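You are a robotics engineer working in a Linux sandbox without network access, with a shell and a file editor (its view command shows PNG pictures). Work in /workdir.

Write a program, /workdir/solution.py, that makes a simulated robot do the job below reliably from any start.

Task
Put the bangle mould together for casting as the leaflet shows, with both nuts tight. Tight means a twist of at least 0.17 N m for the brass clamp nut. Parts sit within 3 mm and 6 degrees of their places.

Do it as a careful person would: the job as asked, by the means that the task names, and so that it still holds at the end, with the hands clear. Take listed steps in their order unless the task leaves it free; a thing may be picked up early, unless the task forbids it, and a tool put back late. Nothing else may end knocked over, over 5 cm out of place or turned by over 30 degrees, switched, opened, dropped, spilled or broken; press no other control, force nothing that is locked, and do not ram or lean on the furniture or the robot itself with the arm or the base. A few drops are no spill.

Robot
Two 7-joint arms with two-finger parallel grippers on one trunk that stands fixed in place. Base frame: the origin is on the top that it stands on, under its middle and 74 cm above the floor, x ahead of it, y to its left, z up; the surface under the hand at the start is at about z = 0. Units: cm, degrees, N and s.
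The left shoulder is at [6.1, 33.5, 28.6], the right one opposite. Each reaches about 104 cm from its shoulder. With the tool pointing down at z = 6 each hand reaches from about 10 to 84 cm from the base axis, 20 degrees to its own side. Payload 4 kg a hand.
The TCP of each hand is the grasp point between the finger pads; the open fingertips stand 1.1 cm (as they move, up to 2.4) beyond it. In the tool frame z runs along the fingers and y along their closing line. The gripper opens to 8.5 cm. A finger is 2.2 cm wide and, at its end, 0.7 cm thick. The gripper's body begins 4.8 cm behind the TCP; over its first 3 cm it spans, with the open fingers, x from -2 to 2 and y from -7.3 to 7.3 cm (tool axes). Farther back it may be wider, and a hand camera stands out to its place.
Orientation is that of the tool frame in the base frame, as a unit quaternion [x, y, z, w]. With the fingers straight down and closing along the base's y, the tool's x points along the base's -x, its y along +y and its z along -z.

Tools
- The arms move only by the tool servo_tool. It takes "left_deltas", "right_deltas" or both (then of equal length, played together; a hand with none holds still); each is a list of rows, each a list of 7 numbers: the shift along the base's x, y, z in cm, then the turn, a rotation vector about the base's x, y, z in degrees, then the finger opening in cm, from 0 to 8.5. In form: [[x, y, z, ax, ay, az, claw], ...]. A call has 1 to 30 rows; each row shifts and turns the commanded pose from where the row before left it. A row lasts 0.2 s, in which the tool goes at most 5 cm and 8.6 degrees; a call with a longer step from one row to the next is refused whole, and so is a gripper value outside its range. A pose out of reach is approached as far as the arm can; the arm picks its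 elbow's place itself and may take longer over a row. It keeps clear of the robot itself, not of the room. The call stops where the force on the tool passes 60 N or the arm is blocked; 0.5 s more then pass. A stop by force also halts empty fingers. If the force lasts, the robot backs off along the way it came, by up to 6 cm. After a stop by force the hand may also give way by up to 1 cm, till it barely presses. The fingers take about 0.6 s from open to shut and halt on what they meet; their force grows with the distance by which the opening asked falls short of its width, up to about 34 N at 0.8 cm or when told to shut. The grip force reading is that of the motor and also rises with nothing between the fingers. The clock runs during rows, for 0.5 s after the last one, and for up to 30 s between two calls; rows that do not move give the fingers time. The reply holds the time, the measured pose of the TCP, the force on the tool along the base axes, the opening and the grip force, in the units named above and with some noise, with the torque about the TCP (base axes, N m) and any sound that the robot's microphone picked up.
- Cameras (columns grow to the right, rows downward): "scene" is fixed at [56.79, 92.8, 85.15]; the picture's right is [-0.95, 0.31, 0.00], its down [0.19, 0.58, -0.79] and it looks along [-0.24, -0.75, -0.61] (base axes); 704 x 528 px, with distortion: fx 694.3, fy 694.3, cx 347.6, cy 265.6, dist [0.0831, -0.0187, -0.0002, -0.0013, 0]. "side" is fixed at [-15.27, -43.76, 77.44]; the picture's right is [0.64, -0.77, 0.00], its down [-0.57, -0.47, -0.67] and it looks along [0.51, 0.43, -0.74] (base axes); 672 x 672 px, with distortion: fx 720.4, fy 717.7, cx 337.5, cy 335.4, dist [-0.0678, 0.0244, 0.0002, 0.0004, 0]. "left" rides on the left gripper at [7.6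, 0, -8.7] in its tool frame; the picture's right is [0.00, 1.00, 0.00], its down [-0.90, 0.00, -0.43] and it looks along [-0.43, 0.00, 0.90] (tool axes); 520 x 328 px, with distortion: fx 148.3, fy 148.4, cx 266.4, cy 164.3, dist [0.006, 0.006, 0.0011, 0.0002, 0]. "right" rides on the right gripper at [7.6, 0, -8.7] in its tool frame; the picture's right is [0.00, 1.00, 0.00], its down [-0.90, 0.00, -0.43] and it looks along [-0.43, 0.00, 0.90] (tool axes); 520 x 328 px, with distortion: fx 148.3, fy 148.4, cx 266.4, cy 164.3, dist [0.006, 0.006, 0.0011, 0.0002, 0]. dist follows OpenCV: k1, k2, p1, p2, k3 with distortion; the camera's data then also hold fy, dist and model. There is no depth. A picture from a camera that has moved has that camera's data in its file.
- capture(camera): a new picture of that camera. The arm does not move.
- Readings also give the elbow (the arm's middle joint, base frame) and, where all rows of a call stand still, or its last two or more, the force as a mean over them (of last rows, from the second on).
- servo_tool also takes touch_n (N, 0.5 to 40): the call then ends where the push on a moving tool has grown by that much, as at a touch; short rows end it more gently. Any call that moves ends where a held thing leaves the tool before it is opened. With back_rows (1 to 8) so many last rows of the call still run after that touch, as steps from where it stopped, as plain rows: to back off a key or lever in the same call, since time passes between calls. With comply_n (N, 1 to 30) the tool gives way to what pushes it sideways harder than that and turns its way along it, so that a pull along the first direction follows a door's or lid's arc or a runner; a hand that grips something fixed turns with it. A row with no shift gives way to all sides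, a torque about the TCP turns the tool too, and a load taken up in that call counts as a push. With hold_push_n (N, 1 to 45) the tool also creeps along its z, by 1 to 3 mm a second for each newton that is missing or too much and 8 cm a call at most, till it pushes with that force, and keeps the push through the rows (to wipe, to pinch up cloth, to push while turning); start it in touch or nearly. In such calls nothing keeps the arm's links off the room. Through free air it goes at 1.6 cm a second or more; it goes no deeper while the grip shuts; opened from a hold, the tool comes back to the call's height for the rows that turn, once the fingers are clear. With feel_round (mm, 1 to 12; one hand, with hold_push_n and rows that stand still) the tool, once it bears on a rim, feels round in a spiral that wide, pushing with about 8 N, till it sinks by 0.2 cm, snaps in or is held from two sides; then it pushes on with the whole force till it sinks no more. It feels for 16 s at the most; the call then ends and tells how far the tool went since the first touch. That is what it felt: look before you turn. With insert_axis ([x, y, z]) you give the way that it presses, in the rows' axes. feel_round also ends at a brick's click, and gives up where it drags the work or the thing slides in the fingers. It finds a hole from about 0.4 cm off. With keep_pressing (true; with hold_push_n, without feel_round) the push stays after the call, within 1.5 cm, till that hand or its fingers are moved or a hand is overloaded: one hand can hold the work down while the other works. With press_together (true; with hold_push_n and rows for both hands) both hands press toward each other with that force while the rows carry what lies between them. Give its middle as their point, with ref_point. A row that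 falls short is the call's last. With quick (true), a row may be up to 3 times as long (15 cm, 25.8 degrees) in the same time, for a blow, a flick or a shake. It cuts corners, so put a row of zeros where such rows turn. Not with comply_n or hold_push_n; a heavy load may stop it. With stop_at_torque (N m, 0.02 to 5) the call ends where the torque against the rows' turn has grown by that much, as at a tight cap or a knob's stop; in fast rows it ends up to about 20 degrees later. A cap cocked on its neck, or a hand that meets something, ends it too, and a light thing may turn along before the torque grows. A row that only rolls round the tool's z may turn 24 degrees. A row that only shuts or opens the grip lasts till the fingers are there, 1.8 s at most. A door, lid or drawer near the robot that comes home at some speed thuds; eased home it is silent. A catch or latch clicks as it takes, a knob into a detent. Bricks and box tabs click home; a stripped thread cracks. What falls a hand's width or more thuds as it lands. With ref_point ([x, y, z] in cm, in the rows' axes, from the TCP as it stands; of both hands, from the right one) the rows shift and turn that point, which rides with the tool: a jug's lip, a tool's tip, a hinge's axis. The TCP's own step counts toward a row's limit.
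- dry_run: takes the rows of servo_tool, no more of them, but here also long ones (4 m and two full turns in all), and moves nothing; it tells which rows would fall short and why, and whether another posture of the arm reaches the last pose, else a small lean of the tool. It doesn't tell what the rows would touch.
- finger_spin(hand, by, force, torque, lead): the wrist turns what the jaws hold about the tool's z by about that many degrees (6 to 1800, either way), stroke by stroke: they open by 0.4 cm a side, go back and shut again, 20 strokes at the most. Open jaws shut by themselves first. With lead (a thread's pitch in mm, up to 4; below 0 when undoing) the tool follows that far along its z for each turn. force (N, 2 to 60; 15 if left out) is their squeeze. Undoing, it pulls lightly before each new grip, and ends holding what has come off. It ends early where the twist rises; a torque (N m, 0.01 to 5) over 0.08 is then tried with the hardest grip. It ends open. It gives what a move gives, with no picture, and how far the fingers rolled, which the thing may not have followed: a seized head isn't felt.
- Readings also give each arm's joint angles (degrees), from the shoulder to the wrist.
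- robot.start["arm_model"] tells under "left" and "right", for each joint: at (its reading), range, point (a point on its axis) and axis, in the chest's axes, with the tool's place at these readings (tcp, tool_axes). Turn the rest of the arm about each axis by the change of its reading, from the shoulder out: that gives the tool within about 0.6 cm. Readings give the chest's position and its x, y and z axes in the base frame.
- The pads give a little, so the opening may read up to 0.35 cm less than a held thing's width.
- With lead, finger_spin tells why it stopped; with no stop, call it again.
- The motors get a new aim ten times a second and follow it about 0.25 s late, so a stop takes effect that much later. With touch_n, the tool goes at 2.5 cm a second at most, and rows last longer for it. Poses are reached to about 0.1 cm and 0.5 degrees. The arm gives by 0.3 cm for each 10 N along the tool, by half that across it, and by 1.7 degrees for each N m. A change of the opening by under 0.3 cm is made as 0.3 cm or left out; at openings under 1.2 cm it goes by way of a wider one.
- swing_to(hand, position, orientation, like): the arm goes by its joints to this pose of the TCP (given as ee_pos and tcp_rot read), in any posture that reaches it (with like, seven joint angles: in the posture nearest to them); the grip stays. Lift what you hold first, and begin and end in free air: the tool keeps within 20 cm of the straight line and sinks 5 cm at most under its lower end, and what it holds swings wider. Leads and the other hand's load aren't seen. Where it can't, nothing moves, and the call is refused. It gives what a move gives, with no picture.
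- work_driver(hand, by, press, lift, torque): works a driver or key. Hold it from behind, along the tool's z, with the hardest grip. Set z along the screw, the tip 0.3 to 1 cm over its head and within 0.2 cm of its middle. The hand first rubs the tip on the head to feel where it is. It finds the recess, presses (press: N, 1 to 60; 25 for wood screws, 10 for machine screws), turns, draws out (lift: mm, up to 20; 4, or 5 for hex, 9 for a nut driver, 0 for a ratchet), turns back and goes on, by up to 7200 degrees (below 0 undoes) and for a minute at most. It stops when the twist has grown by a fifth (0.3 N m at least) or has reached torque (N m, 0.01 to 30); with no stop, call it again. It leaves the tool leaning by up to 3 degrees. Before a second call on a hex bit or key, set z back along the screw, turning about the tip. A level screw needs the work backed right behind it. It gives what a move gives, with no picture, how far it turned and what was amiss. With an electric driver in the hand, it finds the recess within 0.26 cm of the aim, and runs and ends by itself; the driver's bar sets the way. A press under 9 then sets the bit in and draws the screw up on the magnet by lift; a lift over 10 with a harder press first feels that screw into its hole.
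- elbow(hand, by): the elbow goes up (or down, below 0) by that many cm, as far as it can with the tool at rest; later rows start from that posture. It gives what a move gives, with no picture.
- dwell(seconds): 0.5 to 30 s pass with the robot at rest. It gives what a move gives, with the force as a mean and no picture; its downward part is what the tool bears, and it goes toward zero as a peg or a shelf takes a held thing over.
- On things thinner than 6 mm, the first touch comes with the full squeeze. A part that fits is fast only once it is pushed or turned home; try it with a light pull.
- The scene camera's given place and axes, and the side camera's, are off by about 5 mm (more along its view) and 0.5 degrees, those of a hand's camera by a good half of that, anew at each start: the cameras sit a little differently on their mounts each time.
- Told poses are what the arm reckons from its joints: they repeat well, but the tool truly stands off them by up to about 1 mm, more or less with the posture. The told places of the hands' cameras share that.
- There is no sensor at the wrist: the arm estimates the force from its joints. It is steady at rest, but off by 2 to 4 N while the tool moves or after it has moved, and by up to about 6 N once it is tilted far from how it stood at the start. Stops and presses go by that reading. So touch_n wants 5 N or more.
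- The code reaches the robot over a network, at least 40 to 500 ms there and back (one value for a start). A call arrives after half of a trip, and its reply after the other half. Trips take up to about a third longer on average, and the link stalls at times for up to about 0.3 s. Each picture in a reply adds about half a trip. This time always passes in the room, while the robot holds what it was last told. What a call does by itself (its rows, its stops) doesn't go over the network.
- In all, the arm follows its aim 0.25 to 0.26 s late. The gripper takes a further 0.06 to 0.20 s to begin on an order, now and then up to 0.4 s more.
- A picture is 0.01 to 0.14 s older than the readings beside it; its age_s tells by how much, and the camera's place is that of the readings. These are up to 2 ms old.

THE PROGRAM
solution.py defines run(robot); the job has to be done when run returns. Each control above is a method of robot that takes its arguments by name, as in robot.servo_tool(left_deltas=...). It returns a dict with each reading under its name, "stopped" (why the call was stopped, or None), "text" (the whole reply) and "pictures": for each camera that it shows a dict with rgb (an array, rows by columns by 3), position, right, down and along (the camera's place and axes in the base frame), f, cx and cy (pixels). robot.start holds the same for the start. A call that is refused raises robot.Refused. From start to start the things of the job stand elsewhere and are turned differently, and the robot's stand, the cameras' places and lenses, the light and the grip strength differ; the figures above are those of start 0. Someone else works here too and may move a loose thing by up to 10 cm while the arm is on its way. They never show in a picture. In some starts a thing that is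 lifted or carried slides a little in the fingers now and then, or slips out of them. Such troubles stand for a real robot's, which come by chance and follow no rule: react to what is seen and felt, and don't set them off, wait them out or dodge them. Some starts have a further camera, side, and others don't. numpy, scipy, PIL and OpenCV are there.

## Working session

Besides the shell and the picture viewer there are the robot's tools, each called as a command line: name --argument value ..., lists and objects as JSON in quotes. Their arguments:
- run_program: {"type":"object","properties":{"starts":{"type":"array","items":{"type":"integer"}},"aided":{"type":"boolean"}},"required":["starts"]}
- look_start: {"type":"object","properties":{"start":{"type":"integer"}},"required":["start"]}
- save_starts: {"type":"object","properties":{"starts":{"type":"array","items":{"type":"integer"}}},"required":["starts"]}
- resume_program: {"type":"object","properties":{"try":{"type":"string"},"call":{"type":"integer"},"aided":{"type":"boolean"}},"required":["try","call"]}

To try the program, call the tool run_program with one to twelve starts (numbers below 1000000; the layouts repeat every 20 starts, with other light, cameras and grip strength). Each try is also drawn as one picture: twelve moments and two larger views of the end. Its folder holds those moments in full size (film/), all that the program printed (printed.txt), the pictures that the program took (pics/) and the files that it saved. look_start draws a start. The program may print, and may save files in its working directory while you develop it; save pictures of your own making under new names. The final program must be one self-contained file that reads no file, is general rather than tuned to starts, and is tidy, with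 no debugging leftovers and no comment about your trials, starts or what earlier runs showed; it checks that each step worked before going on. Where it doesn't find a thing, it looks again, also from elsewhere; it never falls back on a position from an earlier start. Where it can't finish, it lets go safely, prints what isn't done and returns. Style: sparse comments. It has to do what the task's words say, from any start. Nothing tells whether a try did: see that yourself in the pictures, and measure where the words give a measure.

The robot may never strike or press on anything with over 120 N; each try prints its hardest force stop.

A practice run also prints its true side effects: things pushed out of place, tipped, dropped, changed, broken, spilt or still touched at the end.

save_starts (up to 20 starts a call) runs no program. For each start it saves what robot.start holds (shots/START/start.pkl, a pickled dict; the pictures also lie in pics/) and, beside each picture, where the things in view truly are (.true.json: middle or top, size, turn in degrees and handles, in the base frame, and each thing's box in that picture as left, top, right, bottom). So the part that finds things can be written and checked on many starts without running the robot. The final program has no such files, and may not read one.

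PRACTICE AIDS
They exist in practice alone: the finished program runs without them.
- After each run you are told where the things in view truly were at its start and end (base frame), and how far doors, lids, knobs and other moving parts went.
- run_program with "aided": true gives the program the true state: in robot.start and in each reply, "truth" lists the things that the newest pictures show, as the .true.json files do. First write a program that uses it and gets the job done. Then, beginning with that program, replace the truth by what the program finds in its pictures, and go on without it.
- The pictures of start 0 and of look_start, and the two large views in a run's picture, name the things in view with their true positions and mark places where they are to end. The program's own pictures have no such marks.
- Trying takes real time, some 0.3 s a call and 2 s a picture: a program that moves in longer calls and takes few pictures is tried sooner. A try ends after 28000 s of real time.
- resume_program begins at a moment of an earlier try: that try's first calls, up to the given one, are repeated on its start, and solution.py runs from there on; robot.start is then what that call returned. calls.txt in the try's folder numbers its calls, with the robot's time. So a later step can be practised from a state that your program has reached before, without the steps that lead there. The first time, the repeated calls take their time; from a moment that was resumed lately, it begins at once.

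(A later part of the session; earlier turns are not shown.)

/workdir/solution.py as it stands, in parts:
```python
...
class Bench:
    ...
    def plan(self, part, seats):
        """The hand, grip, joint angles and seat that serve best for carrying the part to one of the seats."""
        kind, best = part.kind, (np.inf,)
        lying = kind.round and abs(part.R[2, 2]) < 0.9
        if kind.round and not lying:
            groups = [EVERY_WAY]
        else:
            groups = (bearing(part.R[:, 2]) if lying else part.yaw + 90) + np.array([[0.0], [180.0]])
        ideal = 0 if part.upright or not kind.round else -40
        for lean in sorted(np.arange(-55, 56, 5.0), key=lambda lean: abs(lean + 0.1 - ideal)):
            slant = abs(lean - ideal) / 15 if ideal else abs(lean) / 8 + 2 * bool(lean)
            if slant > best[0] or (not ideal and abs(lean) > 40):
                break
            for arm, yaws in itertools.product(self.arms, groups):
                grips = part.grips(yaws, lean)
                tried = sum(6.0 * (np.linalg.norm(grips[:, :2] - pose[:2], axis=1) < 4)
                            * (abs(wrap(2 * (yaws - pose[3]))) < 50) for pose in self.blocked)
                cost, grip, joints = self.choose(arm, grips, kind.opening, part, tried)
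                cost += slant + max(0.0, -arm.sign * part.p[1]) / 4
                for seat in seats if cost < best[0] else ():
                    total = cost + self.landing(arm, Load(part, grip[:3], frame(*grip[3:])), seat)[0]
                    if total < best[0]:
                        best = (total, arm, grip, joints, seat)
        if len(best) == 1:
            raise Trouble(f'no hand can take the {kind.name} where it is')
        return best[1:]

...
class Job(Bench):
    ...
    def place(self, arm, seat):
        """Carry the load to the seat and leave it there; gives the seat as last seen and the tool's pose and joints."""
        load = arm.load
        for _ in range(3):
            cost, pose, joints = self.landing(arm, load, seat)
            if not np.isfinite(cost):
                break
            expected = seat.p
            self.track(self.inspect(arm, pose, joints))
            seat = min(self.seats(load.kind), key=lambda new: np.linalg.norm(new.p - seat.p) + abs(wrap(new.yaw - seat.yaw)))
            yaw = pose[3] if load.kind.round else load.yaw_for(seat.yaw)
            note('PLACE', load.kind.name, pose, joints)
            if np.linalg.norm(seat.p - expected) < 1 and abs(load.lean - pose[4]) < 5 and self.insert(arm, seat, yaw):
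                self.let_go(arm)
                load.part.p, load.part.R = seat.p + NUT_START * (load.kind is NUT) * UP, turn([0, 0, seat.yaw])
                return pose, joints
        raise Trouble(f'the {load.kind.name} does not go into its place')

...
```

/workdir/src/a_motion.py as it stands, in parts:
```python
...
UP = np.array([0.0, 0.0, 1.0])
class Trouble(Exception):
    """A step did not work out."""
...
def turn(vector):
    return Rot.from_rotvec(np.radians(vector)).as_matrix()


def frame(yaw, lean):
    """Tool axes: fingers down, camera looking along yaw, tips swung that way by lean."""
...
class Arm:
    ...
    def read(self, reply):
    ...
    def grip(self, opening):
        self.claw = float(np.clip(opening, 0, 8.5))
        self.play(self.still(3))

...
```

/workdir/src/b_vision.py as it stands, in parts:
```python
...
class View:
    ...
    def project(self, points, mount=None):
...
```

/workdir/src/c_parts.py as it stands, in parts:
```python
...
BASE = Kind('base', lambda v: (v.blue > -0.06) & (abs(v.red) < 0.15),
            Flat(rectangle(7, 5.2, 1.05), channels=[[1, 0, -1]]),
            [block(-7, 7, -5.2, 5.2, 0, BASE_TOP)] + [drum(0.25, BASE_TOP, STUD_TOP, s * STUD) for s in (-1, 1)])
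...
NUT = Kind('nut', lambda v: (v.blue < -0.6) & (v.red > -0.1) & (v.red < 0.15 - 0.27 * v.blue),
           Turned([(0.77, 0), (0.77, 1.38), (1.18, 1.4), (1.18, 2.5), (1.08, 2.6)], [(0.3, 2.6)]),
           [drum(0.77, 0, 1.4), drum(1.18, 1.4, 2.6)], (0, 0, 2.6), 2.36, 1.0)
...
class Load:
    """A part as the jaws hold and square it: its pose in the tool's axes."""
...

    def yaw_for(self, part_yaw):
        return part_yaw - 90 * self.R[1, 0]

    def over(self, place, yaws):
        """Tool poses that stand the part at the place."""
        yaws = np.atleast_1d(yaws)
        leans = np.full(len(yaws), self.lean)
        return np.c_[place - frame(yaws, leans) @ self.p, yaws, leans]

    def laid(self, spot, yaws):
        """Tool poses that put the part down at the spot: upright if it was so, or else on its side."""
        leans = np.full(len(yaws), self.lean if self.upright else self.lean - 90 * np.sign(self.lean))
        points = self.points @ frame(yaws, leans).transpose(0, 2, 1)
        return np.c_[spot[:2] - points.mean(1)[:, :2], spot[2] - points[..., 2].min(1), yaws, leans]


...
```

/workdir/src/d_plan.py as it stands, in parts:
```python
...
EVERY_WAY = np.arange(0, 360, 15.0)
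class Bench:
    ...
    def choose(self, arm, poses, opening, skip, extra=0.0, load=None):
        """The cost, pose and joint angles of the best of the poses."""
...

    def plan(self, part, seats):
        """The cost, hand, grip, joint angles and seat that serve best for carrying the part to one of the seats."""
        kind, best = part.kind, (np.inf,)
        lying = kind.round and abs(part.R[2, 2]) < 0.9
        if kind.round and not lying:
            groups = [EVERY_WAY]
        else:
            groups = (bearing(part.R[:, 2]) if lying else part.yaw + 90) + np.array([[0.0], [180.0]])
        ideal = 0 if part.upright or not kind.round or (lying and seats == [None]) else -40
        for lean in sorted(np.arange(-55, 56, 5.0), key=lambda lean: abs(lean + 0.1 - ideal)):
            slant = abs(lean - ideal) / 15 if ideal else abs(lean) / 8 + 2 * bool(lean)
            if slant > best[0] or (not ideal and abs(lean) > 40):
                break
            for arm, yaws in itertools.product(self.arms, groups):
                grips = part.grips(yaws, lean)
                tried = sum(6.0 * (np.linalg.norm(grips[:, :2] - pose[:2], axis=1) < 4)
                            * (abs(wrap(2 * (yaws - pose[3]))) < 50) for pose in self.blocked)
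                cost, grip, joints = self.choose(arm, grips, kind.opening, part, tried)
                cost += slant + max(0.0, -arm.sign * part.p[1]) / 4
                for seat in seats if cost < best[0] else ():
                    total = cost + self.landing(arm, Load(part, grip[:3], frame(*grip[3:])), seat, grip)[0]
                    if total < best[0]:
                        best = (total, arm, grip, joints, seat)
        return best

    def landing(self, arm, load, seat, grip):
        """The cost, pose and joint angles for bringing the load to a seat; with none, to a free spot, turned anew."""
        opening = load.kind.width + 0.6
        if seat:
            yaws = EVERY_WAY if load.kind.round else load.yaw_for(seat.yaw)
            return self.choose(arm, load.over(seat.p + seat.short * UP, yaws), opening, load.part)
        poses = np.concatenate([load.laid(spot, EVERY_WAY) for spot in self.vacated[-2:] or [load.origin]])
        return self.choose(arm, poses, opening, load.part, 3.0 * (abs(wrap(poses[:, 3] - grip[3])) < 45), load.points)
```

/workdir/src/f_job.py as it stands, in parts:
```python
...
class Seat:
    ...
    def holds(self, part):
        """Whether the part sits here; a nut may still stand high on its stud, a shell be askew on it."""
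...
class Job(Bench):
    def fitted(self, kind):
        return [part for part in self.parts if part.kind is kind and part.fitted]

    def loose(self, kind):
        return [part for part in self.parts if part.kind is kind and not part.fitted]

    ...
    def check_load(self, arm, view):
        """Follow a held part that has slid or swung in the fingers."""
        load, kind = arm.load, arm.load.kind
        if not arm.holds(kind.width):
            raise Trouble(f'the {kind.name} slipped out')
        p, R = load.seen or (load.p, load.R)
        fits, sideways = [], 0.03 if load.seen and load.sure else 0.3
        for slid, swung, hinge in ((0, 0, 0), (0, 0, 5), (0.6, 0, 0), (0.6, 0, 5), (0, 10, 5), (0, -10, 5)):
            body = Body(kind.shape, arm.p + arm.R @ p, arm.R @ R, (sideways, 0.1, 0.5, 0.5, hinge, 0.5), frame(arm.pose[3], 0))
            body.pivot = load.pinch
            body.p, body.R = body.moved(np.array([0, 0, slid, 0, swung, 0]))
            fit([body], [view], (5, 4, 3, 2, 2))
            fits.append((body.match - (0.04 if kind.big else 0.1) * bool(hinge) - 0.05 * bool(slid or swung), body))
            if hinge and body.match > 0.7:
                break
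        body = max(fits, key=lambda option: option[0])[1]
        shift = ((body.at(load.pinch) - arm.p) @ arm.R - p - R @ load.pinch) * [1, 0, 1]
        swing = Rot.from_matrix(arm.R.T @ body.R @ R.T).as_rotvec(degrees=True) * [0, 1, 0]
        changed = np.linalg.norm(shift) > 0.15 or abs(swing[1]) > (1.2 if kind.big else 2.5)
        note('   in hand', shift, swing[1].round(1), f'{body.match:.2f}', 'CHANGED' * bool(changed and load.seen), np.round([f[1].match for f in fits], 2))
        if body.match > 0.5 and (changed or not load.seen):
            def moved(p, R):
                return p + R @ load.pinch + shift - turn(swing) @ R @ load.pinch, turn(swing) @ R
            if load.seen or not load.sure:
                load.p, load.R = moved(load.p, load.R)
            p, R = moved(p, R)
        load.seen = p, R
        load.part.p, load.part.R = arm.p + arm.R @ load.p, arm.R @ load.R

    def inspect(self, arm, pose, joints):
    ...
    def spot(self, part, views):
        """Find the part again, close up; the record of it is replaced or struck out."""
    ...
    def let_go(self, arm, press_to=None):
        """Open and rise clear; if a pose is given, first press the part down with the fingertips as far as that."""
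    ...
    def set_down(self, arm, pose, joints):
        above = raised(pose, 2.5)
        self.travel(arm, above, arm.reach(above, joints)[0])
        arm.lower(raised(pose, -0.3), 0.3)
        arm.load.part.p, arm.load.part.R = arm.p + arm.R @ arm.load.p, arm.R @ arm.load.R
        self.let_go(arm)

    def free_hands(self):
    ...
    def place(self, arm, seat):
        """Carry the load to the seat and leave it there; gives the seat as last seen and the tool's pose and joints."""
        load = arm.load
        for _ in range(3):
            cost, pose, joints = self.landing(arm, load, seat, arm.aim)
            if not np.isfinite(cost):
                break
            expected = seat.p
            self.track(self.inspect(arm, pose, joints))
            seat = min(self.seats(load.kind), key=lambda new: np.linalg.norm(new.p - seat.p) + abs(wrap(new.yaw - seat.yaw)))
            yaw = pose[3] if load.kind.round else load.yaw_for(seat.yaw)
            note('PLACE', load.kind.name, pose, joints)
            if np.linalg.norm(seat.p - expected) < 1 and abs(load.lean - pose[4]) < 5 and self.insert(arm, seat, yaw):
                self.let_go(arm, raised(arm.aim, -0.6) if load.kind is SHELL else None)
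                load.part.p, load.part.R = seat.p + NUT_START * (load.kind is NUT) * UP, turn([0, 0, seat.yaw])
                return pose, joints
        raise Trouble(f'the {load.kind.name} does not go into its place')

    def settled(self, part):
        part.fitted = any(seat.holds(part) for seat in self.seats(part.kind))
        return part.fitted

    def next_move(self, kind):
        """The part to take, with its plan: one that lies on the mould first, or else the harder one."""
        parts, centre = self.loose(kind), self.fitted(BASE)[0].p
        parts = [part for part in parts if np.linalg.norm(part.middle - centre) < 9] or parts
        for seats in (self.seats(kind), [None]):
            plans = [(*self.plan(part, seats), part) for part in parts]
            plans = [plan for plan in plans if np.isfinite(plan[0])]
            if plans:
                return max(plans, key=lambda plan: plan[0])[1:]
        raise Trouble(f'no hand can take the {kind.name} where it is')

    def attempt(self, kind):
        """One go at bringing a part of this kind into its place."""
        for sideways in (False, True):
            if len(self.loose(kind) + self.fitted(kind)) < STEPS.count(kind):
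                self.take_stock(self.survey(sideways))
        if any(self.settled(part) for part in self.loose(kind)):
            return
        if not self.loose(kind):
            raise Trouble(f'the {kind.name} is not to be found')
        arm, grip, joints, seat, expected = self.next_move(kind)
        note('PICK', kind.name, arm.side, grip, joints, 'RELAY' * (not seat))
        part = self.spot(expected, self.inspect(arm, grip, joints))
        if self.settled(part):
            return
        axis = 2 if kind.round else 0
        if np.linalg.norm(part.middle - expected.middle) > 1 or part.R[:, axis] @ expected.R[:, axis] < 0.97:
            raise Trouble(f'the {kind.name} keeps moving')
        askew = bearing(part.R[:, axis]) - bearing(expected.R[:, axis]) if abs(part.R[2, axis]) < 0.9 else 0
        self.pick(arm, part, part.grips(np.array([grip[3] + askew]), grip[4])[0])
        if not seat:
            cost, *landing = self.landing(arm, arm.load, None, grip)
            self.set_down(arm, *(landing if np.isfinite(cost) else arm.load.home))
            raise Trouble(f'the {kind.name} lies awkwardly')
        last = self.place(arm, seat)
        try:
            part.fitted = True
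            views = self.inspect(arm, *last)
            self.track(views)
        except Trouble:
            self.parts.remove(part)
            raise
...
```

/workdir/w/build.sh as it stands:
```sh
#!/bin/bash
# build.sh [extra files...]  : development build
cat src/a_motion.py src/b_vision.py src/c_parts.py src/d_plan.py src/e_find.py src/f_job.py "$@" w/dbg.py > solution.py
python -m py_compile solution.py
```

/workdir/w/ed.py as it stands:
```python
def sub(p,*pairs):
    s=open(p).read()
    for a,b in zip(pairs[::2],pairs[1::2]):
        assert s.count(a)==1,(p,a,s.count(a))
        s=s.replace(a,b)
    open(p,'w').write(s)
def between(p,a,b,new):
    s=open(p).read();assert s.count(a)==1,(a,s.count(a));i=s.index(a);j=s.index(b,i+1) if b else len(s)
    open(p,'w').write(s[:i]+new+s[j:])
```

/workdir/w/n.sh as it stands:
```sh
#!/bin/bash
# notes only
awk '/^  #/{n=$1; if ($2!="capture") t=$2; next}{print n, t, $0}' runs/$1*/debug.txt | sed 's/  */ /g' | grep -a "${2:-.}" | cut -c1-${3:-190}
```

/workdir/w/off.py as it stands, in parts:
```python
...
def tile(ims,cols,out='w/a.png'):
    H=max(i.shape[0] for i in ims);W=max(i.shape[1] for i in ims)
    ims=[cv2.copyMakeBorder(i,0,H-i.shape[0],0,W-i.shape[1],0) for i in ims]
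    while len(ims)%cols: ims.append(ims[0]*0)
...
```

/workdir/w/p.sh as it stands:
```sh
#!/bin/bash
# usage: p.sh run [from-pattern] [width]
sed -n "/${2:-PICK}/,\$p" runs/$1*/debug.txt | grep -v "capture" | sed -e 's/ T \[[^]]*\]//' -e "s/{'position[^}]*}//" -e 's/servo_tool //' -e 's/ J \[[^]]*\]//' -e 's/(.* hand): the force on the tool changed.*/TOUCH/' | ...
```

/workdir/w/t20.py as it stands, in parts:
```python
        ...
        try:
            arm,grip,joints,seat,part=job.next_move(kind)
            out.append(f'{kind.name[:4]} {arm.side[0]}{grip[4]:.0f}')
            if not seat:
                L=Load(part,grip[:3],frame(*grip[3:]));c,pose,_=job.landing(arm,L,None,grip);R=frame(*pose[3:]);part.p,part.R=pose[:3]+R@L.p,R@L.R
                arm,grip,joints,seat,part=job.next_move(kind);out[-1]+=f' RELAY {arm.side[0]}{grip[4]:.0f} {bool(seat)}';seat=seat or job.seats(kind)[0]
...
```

```bash
cd /workdir; python - <<'E'
exec(open('w/ed.py').read())
sub('src/d_plan.py',"Load(part, grip[:3], frame(*grip[3:])), seat, grip)[0]","Load(part, grip[:3], frame(*grip[3:])), seat)[0]",
"    def plan(self, part, seats):","    def plan(self, part, seat):",
"carrying the part to one of the seats.","carrying the part to the seat.",
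"The cost, hand, grip, joint angles and seat that","The cost, hand, grip and joint angles that",
"(lying and seats == [None])","(lying and not seat)",
"""                for seat in seats if cost < best[0] else ():
                    total = cost + self.landing(arm, Load(part, grip[:3], frame(*grip[3:])), seat)[0]
                    if total < best[0]:
                        best = (total, arm, grip, joints, seat)
""","""                if cost < best[0]:
                    cost += self.landing(arm, Load(part, grip[:3], frame(*grip[3:])), seat)[0]
                if cost < best[0]:
                    best = (cost, arm, grip, joints)
""")
between('src/d_plan.py','    def landing(self',None,'''    def landing(self, arm, load, seat, yaws=EVERY_WAY):
        """The cost, pose and joint angles for bringing the load to a seat or, with none, to a free spot."""
        opening = load.kind.width + 0.6
        if seat:
            poses = load.over(seat.p + seat.short * UP, yaws if load.kind.round else load.yaw_for(seat.yaw))
            return self.choose(arm, poses, opening, load.part)
        poses = np.concatenate([load.laid(spot, yaws) for spot in self.vacated[-2:] or [load.origin]])
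        return self.choose(arm, poses, opening, load.part, load=load.points)
''')
p='src/f_job.py'
sub(p,"self.landing(arm, load, seat, arm.aim)","self.landing(arm, load, seat)",
"""            cost, *landing = self.landing(arm, arm.load, None, grip)
            self.set_down(arm, *(landing if np.isfinite(cost) else arm.load.home))
""","""            self.shift(arm)
""",
"arm, grip, joints, seat, expected = self.next_move(kind)","expected, seat, arm, grip, joints = self.next_move(kind)",
"""        arm.load.part.p, arm.load.part.R = arm.p + arm.R @ arm.load.p, arm.R @ arm.load.R
        self.let_go(arm)
""","""        arm.load.follow(arm.p, arm.R)
        self.let_go(arm)

    def shift(self, arm):
        \"\"\"Put the load down so that it is better to take.\"\"\"
        load, options = arm.load, [(100.0, *arm.load.home)]
        for yaws in EVERY_WAY.reshape(8, -1):
            cost, pose, joints = self.landing(arm, load, None, yaws)
            if np.isfinite(cost):
                load.follow(pose[:3], frame(*pose[3:]))
                options.append((cost + min(50, self.plan(load.part, self.seats(load.kind)[0])[0]), pose, joints))
        self.set_down(arm, *min(options, key=lambda option: option[0])[1:])
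""",
"        load.part.p, load.part.R = arm.p + arm.R @ load.p, arm.R @ load.R\n","        load.follow(arm.p, arm.R)\n")
sub('src/c_parts.py',"    def yaw_for(self","""    def follow(self, tool_p, tool_R):
        self.part.p, self.part.R = tool_p + tool_R @ self.p, tool_R @ self.R

    def yaw_for(self""")
between(p,"    def settled(self","    def attempt(self",'''    def settled(self, part):
        """Count the part as fitted if it sits in one of its places."""
        for seat in self.seats(part.kind):
            if seat.holds(part):
                part.fitted, part.R = True, turn([0, 0, part.yaw])
                part.p[2] = part.p[2] if part.kind is NUT else seat.p[2]
        return part.fitted

    def next_move(self, kind):
        """The next part, its seat (none if it has to be shifted first), the hand, the grip and the joint angles."""
        parts, seats, centre = self.loose(kind), self.seats(kind), self.fitted(BASE)[0].p
        parts = [part for part in parts if np.linalg.norm(part.middle - centre) < 9] or parts
        plans = {(part, seat): self.plan(part, seat) for part in parts for seat in seats}

        def total(move):
            later = [plan[0] for other, plan in plans.items() if not set(other) & set(move)]
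            return plans[move][0] + 0.9 * min(later + [50])

        move = min(plans, key=total)
        if np.isfinite(plans[move][0]):
            return *move, *plans[move][1:]
        for part in parts:
            cost, *plan = self.plan(part, None)
            if np.isfinite(cost):
                return part, None, *plan
        raise Trouble(f'no hand can take the {kind.name} where it is')

''')
s=open('w/t20.py').read()
s=s.replace("arm,grip,joints,seat,part=job.next_move","part,seat,arm,grip,joints=job.next_move")
s=s.replace("L=Load(part,grip[:3],frame(*grip[3:]));c,pose,_=job.landing(arm,L,None,grip);R=frame(*pose[3:]);part.p,part.R=pose[:3]+R@L.p,R@L.R","L=arm.load=Load(part,grip[:3],frame(*grip[3:]));L.home=grip,joints;job.set_down=lambda arm,pose,j:L.follow(pose[:3],frame(*pose[3:]));job.shift(arm);arm.load=None")
open('w/t20.py','w').write(s)
E
time python w/t20.py 2 9 14 19; w/build.sh w/nospin.py
```

```text
[[-175.0, 175.0], [-126.0, 126.0], [-175.0, 175.0], [2.0, 145.0], [-175.0, 175.0], [-117.0, 117.0], [-175.0, 175.0]]
2 core l25 | half l25 | half l5 | plat r0 | nut r5 | nut r20 | vent r15 | pour r5
9 core l25 | half l5 | half l5 | plat r0 | nut r10 | nut r20 | vent r0 | pour r0
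14 core l10 | half l0 | half l0 | plat r0 | nut r10 | nut r10 | vent r0 | pour r0 RELAY l-40 True
19 core l25 | half l5 | half l15 | plat r0 | nut r0 | nut r15 | vent r10 | pour r10
real	1m11.714s
user	1m10.022s
sys	0m1.710s
```

run_program --starts '[41,42,43,44,45,49,51,54]'

```text
start 41: the program ran to its end; ended at 1000 s after 521 calls; force stops 0; side effects: none; picture: runs/018_start41/film.png
truly, at the start (base frame, cm): mould base plate middle [26.1, -2.9, 2.5], turned 17.0 degrees; mould core middle [22.7, 22.0, 3.2], turned -100.0 degrees; pink half shell middle [33.9, 24.3, 1.5], turned 66.0 degrees; pink half shell middle [31.9, 15.2, 1.5], turned 80.0 degrees; blue mould plate middle [34.8, -25.0, 1.6], turned -90.0 degrees; orange pouring cone middle [25.8, -18.1, 2.6], turned 38.0 degrees; green vent tube middle [31.5, -33.5, 2.5], turned -170.0 degrees; brass clamp nut middle [23.3, -28.2, 1.8], turned -90.0 degrees; brass clamp nut middle [25.1, -37.7, 1.3], turned 28.0 degrees; leaflet middle [56.2, -8.8, 13.3], turned -86.0 degrees; black felt tray middle [30.8, -25.0, 0.9], turned -90.0 degrees; grey felt tray middle [28.9, 21.0, 0.6], turned -100.0 degrees
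truly, at the end (base frame, cm): mould base plate middle [26.1, -2.8, 2.5], turned 17.0 degrees; mould core middle [26.1, -2.8, 3.9], turned -130.0 degrees; pink half shell middle [28.9, -2.0, 2.2], turned 16.0 degrees; pink half shell middle [23.3, -3.6, 2.2], turned -164.0 degrees; blue mould plate middle [26.0, -2.7, 4.3], turned 17.0 degrees; orange pouring cone middle [25.0, 0.6, 5.4], turned 69.0 degrees; green vent tube middle [27.0, -6.0, 5.3], turned -125.0 degrees; brass clamp nut middle [30.8, -1.4, 5.9], turned -83.0 degrees; brass clamp nut middle [21.4, -4.2, 5.9], turned 13.0 degrees; black felt tray middle [30.8, -25.0, 0.9], turned -90.0 degrees; grey felt tray middle [28.9, 21.0, 0.6], turned -100.0 degrees; leaflet middle [56.2, -8.8, 13.3], turned -86.0 degrees
The mould is put together and both nuts are tight.

start 42: the program ran to its end; ended at 601 s after 307 calls; force stops 0; side effects: none; picture: runs/018_start42/film.png
truly, at the start (base frame, cm): mould base plate middle [28.4, 8.7, 2.5], turned 73.0 degrees; mould core middle [18.6, 27.4, 3.2], turned 94.0 degrees; pink half shell middle [30.9, 35.6, 1.5], turned -179.0 degrees; pink half shell middle [29.5, 25.8, 1.5], turned 92.0 degrees; blue mould plate middle [29.8, -15.0, 1.6], turned -90.0 degrees; orange pouring cone middle [27.6, -23.7, 2.6], turned -178.0 degrees; green vent tube middle [23.6, -29.7, 2.0], turned -131.0 degrees; brass clamp nut middle [17.5, -24.1, 1.8], turned 125.0 degrees; brass clamp nut middle [22.4, -16.6, 1.8], turned 93.0 degrees; leaflet middle [52.3, 7.1, 13.3], turned -90.0 degrees; black felt tray middle [25.8, -15.0, 0.9], turned -90.0 degrees; grey felt tray middle [25.3, 30.8, 0.6], turned -88.0 degrees
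truly, at the end (base frame, cm): mould base plate middle [28.3, 8.7, 2.5], turned 74.0 degrees; mould core middle [28.3, 8.7, 3.9], turned 80.0 degrees; pink half shell middle [27.5, 5.9, 2.2], turned -105.0 degrees; pink half shell middle [29.1, 11.4, 4.0], turned 75.0 degrees; blue mould plate middle [29.8, -15.0, 1.6], turned -90.0 degrees; orange pouring cone middle [27.6, -23.7, 2.6], turned -178.0 degrees; green vent tube middle [23.6, -29.7, 2.0], turned -131.0 degrees; brass clamp nut middle [17.5, -24.1, 1.8], turned 125.0 degrees; brass clamp nut middle [22.4, -16.6, 1.8], turned 93.0 degrees; grey felt tray middle [25.3, 30.8, 0.6], turned -88.0 degrees; black felt tray middle [25.8, -15.0, 0.9], turned -90.0 degrees; leaflet middle [52.3, 7.1, 13.3], turned -90.0 degrees
Not finished: no hand can take the half shell where it is.

start 43: the program ran to its end; ended at 900 s after 525 calls; force stops 0; side effects: none; picture: runs/018_start43/film.png
truly, at the start (base frame, cm): mould base plate middle [36.5, -2.2, 2.5], turned 134.0 degrees; mould core middle [28.2, 19.7, 3.2], turned -85.0 degrees; pink half shell middle [38.6, 25.0, 1.5], turned 101.0 degrees; pink half shell middle [38.8, 15.4, 1.5], turned 95.0 degrees; blue mould plate middle [39.8, -25.0, 1.6], turned -90.0 degrees; orange pouring cone middle [31.7, -17.2, 2.6], turned 81.0 degrees; green vent tube middle [32.4, -22.0, 1.1], turned -89.0 degrees; brass clamp nut middle [32.6, -38.0, 1.3], turned -70.0 degrees; brass clamp nut middle [27.8, -31.1, 1.8], turned -89.0 degrees; leaflet middle [61.6, -3.9, 13.3], turned -86.0 degrees; black felt tray middle [35.8, -25.0, 0.9], turned -90.0 degrees; grey felt tray middle [34.4, 20.2, 0.6], turned -85.0 degrees
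truly, at the end (base frame, cm): mould base plate middle [36.5, -2.2, 2.5], turned 134.0 degrees; mould core middle [36.6, -2.1, 3.9], turned -100.0 degrees; pink half shell middle [34.4, -0.1, 2.2], turned 134.0 degrees; pink half shell middle [38.6, -4.2, 2.2], turned -46.0 degrees; blue mould plate middle [36.5, -2.1, 4.3], turned -46.0 degrees; orange pouring cone middle [31.7, -17.3, 2.6], turned 81.0 degrees; green vent tube middle [32.6, -22.0, 1.1], turned -92.0 degrees; brass clamp nut middle [40.0, -5.7, 5.9], turned 157.0 degrees; brass clamp nut middle [33.1, 1.4, 5.9], turned 45.0 degrees; black felt tray middle [35.8, -25.1, 0.9], turned -90.0 degrees; grey felt tray middle [34.4, 20.2, 0.6], turned -85.0 degrees
Not finished: the right arm has no clear way.

start 44: the program ran to its end; ended at 634 s after 375 calls; force stops 0; side effects: none; picture: runs/018_start44/film.png
truly, at the start (base frame, cm): mould base plate middle [31.7, 2.6, 2.5], turned -13.0 degrees; mould core middle [24.0, 18.4, 3.2], turned -37.0 degrees; pink half shell middle [34.6, 30.9, 1.5], turned -87.0 degrees; pink half shell middle [35.1, 20.6, 1.5], turned 93.0 degrees; blue mould plate middle [35.6, -17.8, 1.6], turned -85.0 degrees; orange pouring cone middle [24.9, -22.5, 1.6], turned 17.0 degrees; green vent tube middle [21.5, -34.0, 2.0], turned -166.0 degrees; brass clamp nut middle [34.6, -33.2, 1.3], turned -25.0 degrees; brass clamp nut middle [29.6, -32.3, 1.3], turned -16.0 degrees; leaflet middle [56.3, 6.6, 13.3], turned -90.0 degrees; grey felt tray middle [30.8, 25.6, 0.6], turned -87.0 degrees; black felt tray middle [31.6, -18.1, 0.9], turned -85.0 degrees
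truly, at the end (base frame, cm): mould base plate middle [31.7, 2.5, 2.5], turned -13.0 degrees; mould core middle [31.7, 2.5, 3.9], turned -37.0 degrees; pink half shell middle [28.9, 3.2, 2.2], turned 167.0 degrees; pink half shell middle [34.6, 1.9, 2.2], turned -13.0 degrees; blue mould plate middle [31.7, 2.6, 4.3], turned -13.0 degrees; orange pouring cone middle [32.5, 6.0, 5.4], turned 20.0 degrees; green vent tube middle [31.0, -0.8, 5.3], turned -136.0 degrees; brass clamp nut middle [26.9, 3.6, 5.9], turned -26.0 degrees; brass clamp nut middle [36.4, 1.4, 5.9], turned 106.0 degrees; grey felt tray middle [30.8, 25.6, 0.6], turned -87.0 degrees; black felt tray middle [31.6, -18.1, 0.9], turned -85.0 degrees; leaflet middle [56.3, 6.6, 13.3], turned -90.0 degrees
The mould is put together and both nuts are tight.

start 45: the program ran to its end; ended at 597 s after 346 calls; force stops 0; side effects: none; picture: runs/018_start45/film.png
truly, at the start (base frame, cm): mould base plate middle [24.9, 7.3, 2.5], turned -123.0 degrees; mould core middle [18.5, 28.3, 3.2], turned 2.0 degrees; pink half shell middle [28.9, 35.6, 1.5], turned -84.0 degrees; pink half shell middle [30.0, 25.3, 1.5], turned 96.0 degrees; blue mould plate middle [29.8, -15.0, 1.6], turned -90.0 degrees; orange pouring cone middle [25.3, -29.7, 2.1], turned 40.0 degrees; green vent tube middle [28.5, -6.6, 2.5], turned 84.0 degrees; brass clamp nut middle [16.3, -5.8, 1.8], turned 48.0 degrees; brass clamp nut middle [30.9, -28.5, 1.3], turned 40.0 degrees; leaflet middle [51.6, 15.0, 13.3], turned -90.0 degrees; black felt tray middle [25.8, -15.0, 0.9], turned -90.0 degrees; grey felt tray middle [25.4, 30.0, 0.6], turned -84.0 degrees
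truly, at the end (base frame, cm): mould base plate middle [24.9, 7.3, 2.5], turned -123.0 degrees; mould core middle [24.8, 7.3, 3.9], turned -44.0 degrees; pink half shell middle [23.2, 5.0, 2.2], turned -120.0 degrees; pink half shell middle [26.5, 9.8, 4.0], turned 60.0 degrees; blue mould plate middle [29.8, -15.0, 1.6], turned -90.0 degrees; orange pouring cone middle [25.3, -29.7, 2.1], turned 40.0 degrees; green vent tube middle [28.5, -6.6, 2.5], turned 84.0 degrees; brass clamp nut middle [16.3, -5.8, 1.8], turned 48.0 degrees; brass clamp nut middle [30.9, -28.5, 1.3], turned 40.0 degrees; grey felt tray middle [25.4, 30.0, 0.6], turned -84.0 degrees; black felt tray middle [25.8, -15.0, 0.9], turned -90.0 degrees; leaflet middle [51.6, 15.0, 13.3], turned -90.0 degrees
Not finished: the mould is not to be seen.

start 49: the program ran to its end; ended at 224 s after 94 calls; force stops 0; side effects: none; picture: runs/018_start49/film.png
truly, at the start (base frame, cm): mould base plate middle [27.0, 14.7, 2.5], turned 172.0 degrees; mould core middle [18.6, 34.9, 3.2], turned -94.0 degrees; pink half shell middle [29.1, 39.4, 1.5], turned -94.0 degrees; pink half shell middle [28.4, 29.0, 1.5], turned 86.0 degrees; blue mould plate middle [29.0, -7.8, 1.6], turned -88.0 degrees; orange pouring cone middle [19.7, -4.1, 2.6], turned 79.0 degrees; green vent tube middle [28.5, -23.1, 2.0], turned 49.0 degrees; brass clamp nut middle [18.5, -24.1, 1.3], turned 34.0 degrees; brass clamp nut middle [18.9, -17.1, 1.8], turned -121.0 degrees; leaflet middle [49.6, 16.8, 13.3], turned -93.0 degrees; black felt tray middle [25.0, -7.9, 0.9], turned -88.0 degrees; grey felt tray middle [24.8, 34.5, 0.6], turned -94.0 degrees
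truly, at the end (base frame, cm): mould base plate middle [27.0, 14.7, 2.5], turned 172.0 degrees; mould core middle [18.6, 34.9, 3.2], turned -94.0 degrees; pink half shell middle [29.1, 39.4, 1.5], turned -94.0 degrees; pink half shell middle [28.4, 29.0, 1.5], turned 86.0 degrees; blue mould plate middle [29.0, -7.8, 1.6], turned -88.0 degrees; orange pouring cone middle [19.7, -4.1, 2.6], turned 79.0 degrees; green vent tube middle [28.5, -23.1, 2.0], turned 49.0 degrees; brass clamp nut middle [18.5, -24.1, 1.3], turned 34.0 degrees; brass clamp nut middle [18.9, -17.1, 1.8], turned -121.0 degrees; grey felt tray middle [24.8, 34.5, 0.6], turned -94.0 degrees; leaflet middle [49.6, 16.8, 13.3], turned -93.0 degrees; black felt tray middle [25.0, -7.9, 0.9], turned -88.0 degrees
Not finished: the mould and its parts were not found.

start 51: the program ran to its end; ended at 560 s after 268 calls; force stops 0; side effects: none; picture: runs/018_start51/film.png
truly, at the start (base frame, cm): mould base plate middle [18.9, 6.7, 2.5], turned -54.0 degrees; mould core middle [18.6, 31.7, 3.2], turned -97.0 degrees; pink half shell middle [29.4, 35.6, 1.5], turned -97.0 degrees; pink half shell middle [28.1, 25.3, 1.5], turned 83.0 degrees; blue mould plate middle [29.8, -15.0, 1.6], turned -90.0 degrees; orange pouring cone middle [17.3, -29.6, 2.1], turned -31.0 degrees; green vent tube middle [20.3, -28.0, 0.6], turned -6.0 degrees; brass clamp nut middle [21.2, -22.3, 1.8], turned 27.0 degrees; brass clamp nut middle [22.1, -13.2, 1.8], turned -130.0 degrees; leaflet middle [52.8, 6.8, 13.3], turned -91.0 degrees; black felt tray middle [25.8, -15.0, 0.9], turned -90.0 degrees; grey felt tray middle [24.8, 30.9, 0.6], turned -97.0 degrees
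truly, at the end (base frame, cm): mould base plate middle [18.9, 6.7, 2.5], turned -55.0 degrees; mould core middle [18.9, 6.7, 3.9], turned -157.0 degrees; pink half shell middle [20.6, 4.2, 2.2], turned -53.0 degrees; pink half shell middle [17.3, 9.0, 2.2], turned 127.0 degrees; blue mould plate middle [18.8, 6.6, 4.3], turned -55.0 degrees; orange pouring cone middle [17.3, -29.6, 2.1], turned -31.0 degrees; green vent tube middle [20.3, -28.0, 0.6], turned -6.0 degrees; brass clamp nut middle [16.1, 10.6, 5.9], turned -48.0 degrees; brass clamp nut middle [21.7, 2.7, 5.9], turned -72.0 degrees; grey felt tray middle [24.8, 30.9, 0.6], turned -97.0 degrees; black felt tray middle [25.8, -15.0, 0.9], turned -90.0 degrees; leaflet middle [52.8, 6.8, 13.3], turned -91.0 degrees
Not finished: no hand can take the vent tube where it is.

start 54: the program ran to its end; ended at 977 s after 563 calls; force stops 0; side effects: none; picture: runs/018_start54/film.png
truly, at the start (base frame, cm): mould base plate middle [31.1, 2.7, 2.5], turned 126.0 degrees; mould core middle [27.6, 32.2, 3.2], turned 96.0 degrees; pink half shell middle [38.6, 31.7, 1.5], turned -86.0 degrees; pink half shell middle [32.9, 22.1, 1.5], turned -61.0 degrees; blue mould plate middle [39.8, -20.0, 1.6], turned -90.0 degrees; orange pouring cone middle [41.9, -32.4, 1.1], turned -126.0 degrees; green vent tube middle [36.9, -12.2, 2.5], turned -13.0 degrees; brass clamp nut middle [26.7, -28.9, 1.8], turned -142.0 degrees; brass clamp nut middle [28.5, -34.3, 1.3], turned -171.0 degrees; leaflet middle [59.9, -4.8, 13.3], turned -92.0 degrees; grey felt tray middle [35.1, 26.2, 0.6], turned -86.0 degrees; black felt tray middle [35.8, -20.0, 0.9], turned -90.0 degrees
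truly, at the end (base frame, cm): mould base plate middle [31.0, 2.7, 2.5], turned 126.0 degrees; mould core middle [31.0, 2.6, 3.9], turned 67.0 degrees; pink half shell middle [32.8, 0.2, 2.2], turned -54.0 degrees; pink half shell middle [29.4, 5.0, 2.2], turned 126.0 degrees; blue mould plate middle [31.0, 2.6, 4.3], turned -54.0 degrees; orange pouring cone middle [41.9, -32.4, 1.1], turned -126.0 degrees; green vent tube middle [28.3, 0.6, 5.3], turned -43.0 degrees; brass clamp nut middle [28.2, 6.7, 5.9], turned -37.0 degrees; brass clamp nut middle [33.9, -1.3, 5.9], turned -37.0 degrees; grey felt tray middle [35.1, 26.2, 0.6], turned -86.0 degrees; black felt tray middle [35.8, -20.0, 0.9], turned -90.0 degrees
Not finished: something is in the way of the pouring cone.
```

```bash
cd /workdir; cat > w/s.sh <<'E'
#!/bin/bash
# compact story of a run
w/n.sh $1 "TROUBLE\|PICK\|lowered\|pressed\|CHANGED\|SPIN\|calib\|nut \[" 400 | python3 -c "
import sys,re
out=[];last=None
for l in sys.stdin:
    w=l.split();n,t=w[0],w[1];r=' '.join(w[2:])
    if w[2]=='PICK':
        m=re.search(r'PICK (.*) (left|right) \[(.*?)\]',r);g=m[3].split();s=f'\n{n} {t} {m[1]} {m[2][0]} {float(g[0]):.0f},{float(g[1]):.0f} y{float(g[3]):.0f} l{float(g[4]):.0f}'+' RELAY'*('RELAY' in r)
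    elif w[2]=='lowered': s=f'{float(w[4]):.1f}' if w[3]!='0' else f'L:{float(w[4]):.1f}'
    elif w[2]=='pressed': s=f'P:{float(w[4]):.2f}'
    elif w[2]=='TROUBLE': s=n+' !'+r[8:70]
    elif 'CHANGED' in r: s=n+' CH'+r[7:r.index('CHANGED')]
    elif w[2]=='SPIN': s=f'\n{n} {t} SPIN {w[3]}'
    elif w[2]=='calib': s='cal '+w[3][0]+' %.2f'%float(w[-1])
    elif w[2]=='nut': s='N'+r[3:]
    else: continue
    if s!=last or w[2]=='lowered': out.append(s)
    last=s
print(' '.join(out))"
E
chmod +x w/s.sh; for s in 41 42 44 45 49; do echo == $s; w/s.sh 018_start$s | cut -c1-400; done
```

```text
== 41
cal l 0.94 cal r 0.97 
#46 129.9 core l 23,22 y150 l10 L:-0.4 
#84 216.4 half shell l 35,26 y156 l0 L:0.0 P:0.36 
#122 288.1 half shell l 32,17 y350 l0 L:1.1 1.1 0.0 P:1.85 #169 !the half shell did not stay in its place 
#169 378.9 half shell r 21,-4 y-73 l5 L:0.0 P:1.79 #208 !the half shell did not stay in its place 
#208 451.4 half shell l 22,-5 y105 l10 L:0.0 P:1.72 #247 !the half shell did not stay in its place 
#247 522.0 half shell l 21,-4 y107 l0 #260 !the half shell does not go into its place 
#267 559.5 half shell l 21,-4 y108 l0 #280 !the half shell does not go into its place 
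#287 594.2 half shell l 21,-4 y108 l0 #293 !the half shell keeps moving 
#293 602.5 half shell l 21,-4 y109 l0 #310 CH [ 0.12 -0. -0.14] 1.5 0.70  L:1.2 1.2 0.5 0.0 P:0.66 
#344 689.0 plate r 35,-25 y180 l0 #362 CH [ 0.07 -0. 0.04] -1.3 0.78  L:-0.4 
#379 755.6 nut r 24,-28 y195 l15 L:-0.4 
#413 816.6 nut r 25,-38 y210 l15 L:-0.4 
#445 871.6 vent tube r 31,-33 y210 l0 L:-0.0 
#477 925.2 pouring cone r 26,-18 y255 l0 L:0.8 0.8 -0.0
== 42
cal l 0.95 cal r 0.96 
#49 129.6 core l 19,27 y150 l25 L:-0.0 
#86 213.8 half shell l 29,35 y90 l25 L:0.0 P:0.39 
#123 273.1 half shell l 30,28 y182 l5 L:0.0 P:1.85 #162 !the half shell did not stay in its place 
#162 330.4 half shell l 30,13 y162 l5 #179 CH [-0.04 0. -0.18] 0.0 0.48  #181 CH [-0.05 0. -0.15] 0.0 0.50  #185 CH [ 0.11 0. -0.36] 1.4 0.53  L:2.8 2.7 2.7 2.7 2.8 1.3 1.3 1.3 1.3 1.3 1.3 0.5 #237 CH [-0.06 0. -0.03] 3.1 0.62  0.5 #242 CH [-0.02 0. -0.03] 2.5 0.62  0.5 0.4 0.5 0.5 0.4 #262 !the half shell does not go into its place 
#269 473.7 half shell l 30,13 y161 l0 #275 !the half shell keeps moving 
#275 480.7 half shell l 29,13 y165 l0 #281 !the half shell is not where it was #306 !no hand can take the half shell where it is
== 44
cal l 0.94 cal r 0.96 
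#48 113.0 core l 24,18 y135 l5 L:-0.0 
#84 186.8 half shell l 35,22 y183 l0 L:0.0 P:0.43 
#122 242.9 half shell l 35,29 y183 l0 L:0.0 P:0.46 
#160 297.7 plate r 36,-18 y185 l0 #182 CH [0.11 0. 0.02] -1.4 0.78  L:-0.4 
#195 347.6 nut r 35,-33 y165 l0 L:-0.4 
#229 392.6 nut r 30,-32 y180 l5 #241 !the fingers missed the nut 
#241 412.9 nut r 30,-32 y180 l5 #249 !the nut keeps moving 
#249 420.6 nut r 24,-39 y210 l35 L:-0.4 
#286 467.1 vent tube r 22,-34 y180 l20 L:-0.4 
#320 512.9 pouring cone r 25,-23 y-84 l20 RELAY #339 !the pouring cone lies awkwardly 
#339 570.3 pouring cone l 35,-16 y120 l-35 #357 CH [-0.11 0. 0.17] 0.0 0.92  L:-0.4
== 45
cal l 0.97 cal r 0.96 
#46 114.9 core l 19,28 y165 l25 L:0.0 
#82 194.2 half shell l 29,34 y186 l5 L:0.0 P:0.37 
#119 252.3 half shell l 30,27 y186 l5 L:1.1 0.0 P:1.88 #162 !the half shell did not stay in its place 
#162 312.6 half shell l 27,11 y148 l10 #181 CH [-0.16 0. 0.04] -0.0 0.44  #183 CH [-0.14 0. 0.08] -0.0 0.44  L:0.9 #190 CH [-0.09 0. -0.15] 1.6 0.79  1.1 1.1 1.1 1.1 1.1 0.0 P:2.30 #226 !the half shell is not where it was #238 !the mould is not to be seen #250 !the mould is not to be seen #262 !the mould is not to be seen #274 !the mould is not to be seen #286 !the mould is not to be seen #298 !th
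== 49
```

```bash
cd /workdir; cat >> w/off.py <<'E'
def crop(v,at,sc=3,w=520,h=440):
    im=cv2.getRectSubPix(cv2.resize(v.rgb[...,::-1].astype(np.uint8),None,fx=sc,fy=sc,interpolation=cv2.INTER_CUBIC),(w,h),tuple(float(x) for x in v.project(np.array(at,float))*sc));cv2.putText(im,v.name,(3,14),0,.5,(0,0,255),1);return im
E
w/n.sh 018_start41 "locate half\|shell \[" 130 | sed -n '6,22p' | grep -v PICK; w/p.sh 018_start41 "#143" 130 | grep -v "in hand\|track\|locate" | sed 's/head pan.*\]//' | head -24; cat > w/t19.py <<'E'
exec(open('w/off.py').read())
arms,V,log=load('018_start41')
ks=[k for k in V if 115<k<215];print(ks)
tile([crop(V[k],[26,-3,3],4,520,420) for k in [118,120,122,165,167,169,171,173,175]if k in V],3)
E
python w/t19.py
```

```text
#122 288.1 shell [0.02 0.01 1.2 ] -0.70 m0.84
#122 288.1 locate half shell [29.21 -1.91 2.22] t0 y16.1 r0.86 m0.84 c0.91; [29.21 -1.91 2.22] t0 y16.1 r0.86 m0.84 c0.91;
#128 304.2 locate half shell [31.98 15.56 1.51] t0 y79.9 r0.97 m0.95 c0.94; [31.98 15.56 1.51] t0 y79.9 r0.97 m0.95 c0.94;
#143 335.0 shell [ 0.01 -0.02 1.2 ] -0.54 m0.85
#143 335.0 PLACE half shell [ 21.54 -4.18 5.76 106.11 0.01] [ 67.1 34.23 0. 113.82 0. 31.96 6.78]
#169 378.9 shell [-0.18 0.47 1.2 ] 0.31 m0.39
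#169 378.9 shell [ 0.02 -0.02 1.2 ] -0.62 m0.84
#169 378.9 locate half shell [22.88 -3.74 3.49] t7 y-162.9 r0.84 m0.88 c0.94; [22.98 -3.68 1.61] t0 y-167.3 r0.28 m0.31 c0.65;
#176 395.6 locate half shell [22.94 -3.87 3.48] t7 y-162.5 r0.82 m0.85 c0.70; [22.93 -3.87 3.48] t7 y-162.6 r0.77 m0.85 c0.70;
#191 421.3 shell [-0.02 0.02 1.2 ] -1.45 m0.80
#191 421.3 PLACE half shell [ 21.54 -4.1 5.78 286.05 -0.09] [ 61.42 28.64 0. 127.68 -0.16 23.62 44.78]
#208 451.4 shell [ 0.2 -0.13 1.2 ] -2.95 m0.26
#208 451.4 shell [-0.01 0.01 1.2 ] -1.40 m0.71
#208 451.4 locate half shell [22.94 -3.94 3.38] t7 y-165.2 r0.81 m0.84 c0.93; [22.94 -3.94 3.38] t7 y-165.2 r0.81 m0.84 c0.93;
#215 467.3 locate half shell [22.9 -3.91 3.53] t7 y-165.1 r0.84 m0.82 c0.93; [22.91 -3.91 3.53] t8 y-165.3 r0.80 m0.83 c0.93;
#230 492.2 shell [ 0.04 -0.04 1.2 ] -0.12 m0.84
#230 492.2 PLACE half shell [ 21.62 -4.44 5.95 105.55 5.43] [ 67.62 36.74 0. 107.65 0.98 41.01 6.05]
   shell [ 0.01 -0.02  1.2 ] -0.54 m0.85
PLACE half shell [ 21.54  -4.18   5.76 106.11   0.01] [ 67.1   34.23   0.   113.82   0.    31.96   6.78]
  #144 337.6 l  [21.57, -4.12, 9.08] F [0.9, 0.3, 1.7] w 2.15 27.8 
  #146 339.7 l  [21.57, -4.13, 9.1] F [0.9, 0.2, 1.6] w 2.15 28.0 
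  #147 343.6 l {'touch_n': 7} [21.57, -4.13, 6.86] F [0.7, -0.8, 0.6] w 2.15 28.5  stopped in row 15 T
  #148 345.4 l {'touch_n': 10} [21.57, -4.12, 6.86] F [0.6, -0.8, 0.6] w 2.15 28.3  stopped in row 4 T
   lowered 0 1.1
  #149 346.7 l  [21.55, -4.12, 7.2] F [1.1, -0.9, -0.5] w 2.15 27.9 
  #151 348.9 l  [21.52, -4.12, 7.24] F [1.3, -2.1, -1.0] w 2.15 27.7 
  #152 350.8 l {'touch_n': 7} [21.56, -4.13, 6.87] F [0.8, -1.7, 1.3] w 2.15 28.4  stopped in row 5 TO
  #153 352.6 l {'touch_n': 10} [21.54, -4.13, 6.87] F [0.6, -1.0, 1.5] w 2.15 27.3  stopped in row 4 T
   lowered 1 1.11
  #154 354.0 l  [21.52, -4.13, 7.19] F [1.8, -1.4, 0.6] w 2.15 27.0 
  #155 355.3 l  [21.53, -4.16, 7.22] F [0.7, -0.1, 0.9] w 2.15 27.7 
  #156 357.9 l {'touch_n': 7} [21.56, -4.25, 6.4] F [0.5, -0.5, 1.9] w 2.15 27.6  stopped in row 8 TOU
  #157 359.8 l {'touch_n': 10} [21.54, -4.19, 6.09] F [-0.4, 1.1, 7.8] w 2.2 27.7 
   lowered 2 0.0
  #158 362.1 l  [21.54, -4.19, 6.09] F [1.1, -0.7, 1.0] w 2.99 0.1 
  #159 363.6 l  [21.58, -4.17, 7.62] F [0.7, -0.5, 1.8] w 2.99 0.2 
  #160 365.6 l  [21.59, -4.17, 7.62] F [0.8, -0.5, 1.8] w 1.33 0.1 
  #161 367.8 l {'touch_n': 7} [21.59, -4.21, 7.04] F [1.2, -0.7, 1.7] w 1.33 0.1  stopped in row 6 TOU
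  #162 369.5 l {'touch_n': 10} [21.6, -4.21, 7.01] F [1.2, -0.3, 1.7] w 1.33 0.0  stopped in row 4 TOU
   pressed 1.8499324315744428 1.8499324315744428
  #163 371.7 l  [21.55, -4.23, 11.53] F [0.5, -0.9, 0.7] w 1.33 0.0 
[118, 120, 122, 124, 126, 128, 134, 136, 139, 141, 143, 145, 150, 165, 167, 169, 172, 174, 176, 183, 187, 189, 191, 193, 204, 206, 208, 211, 213]
```

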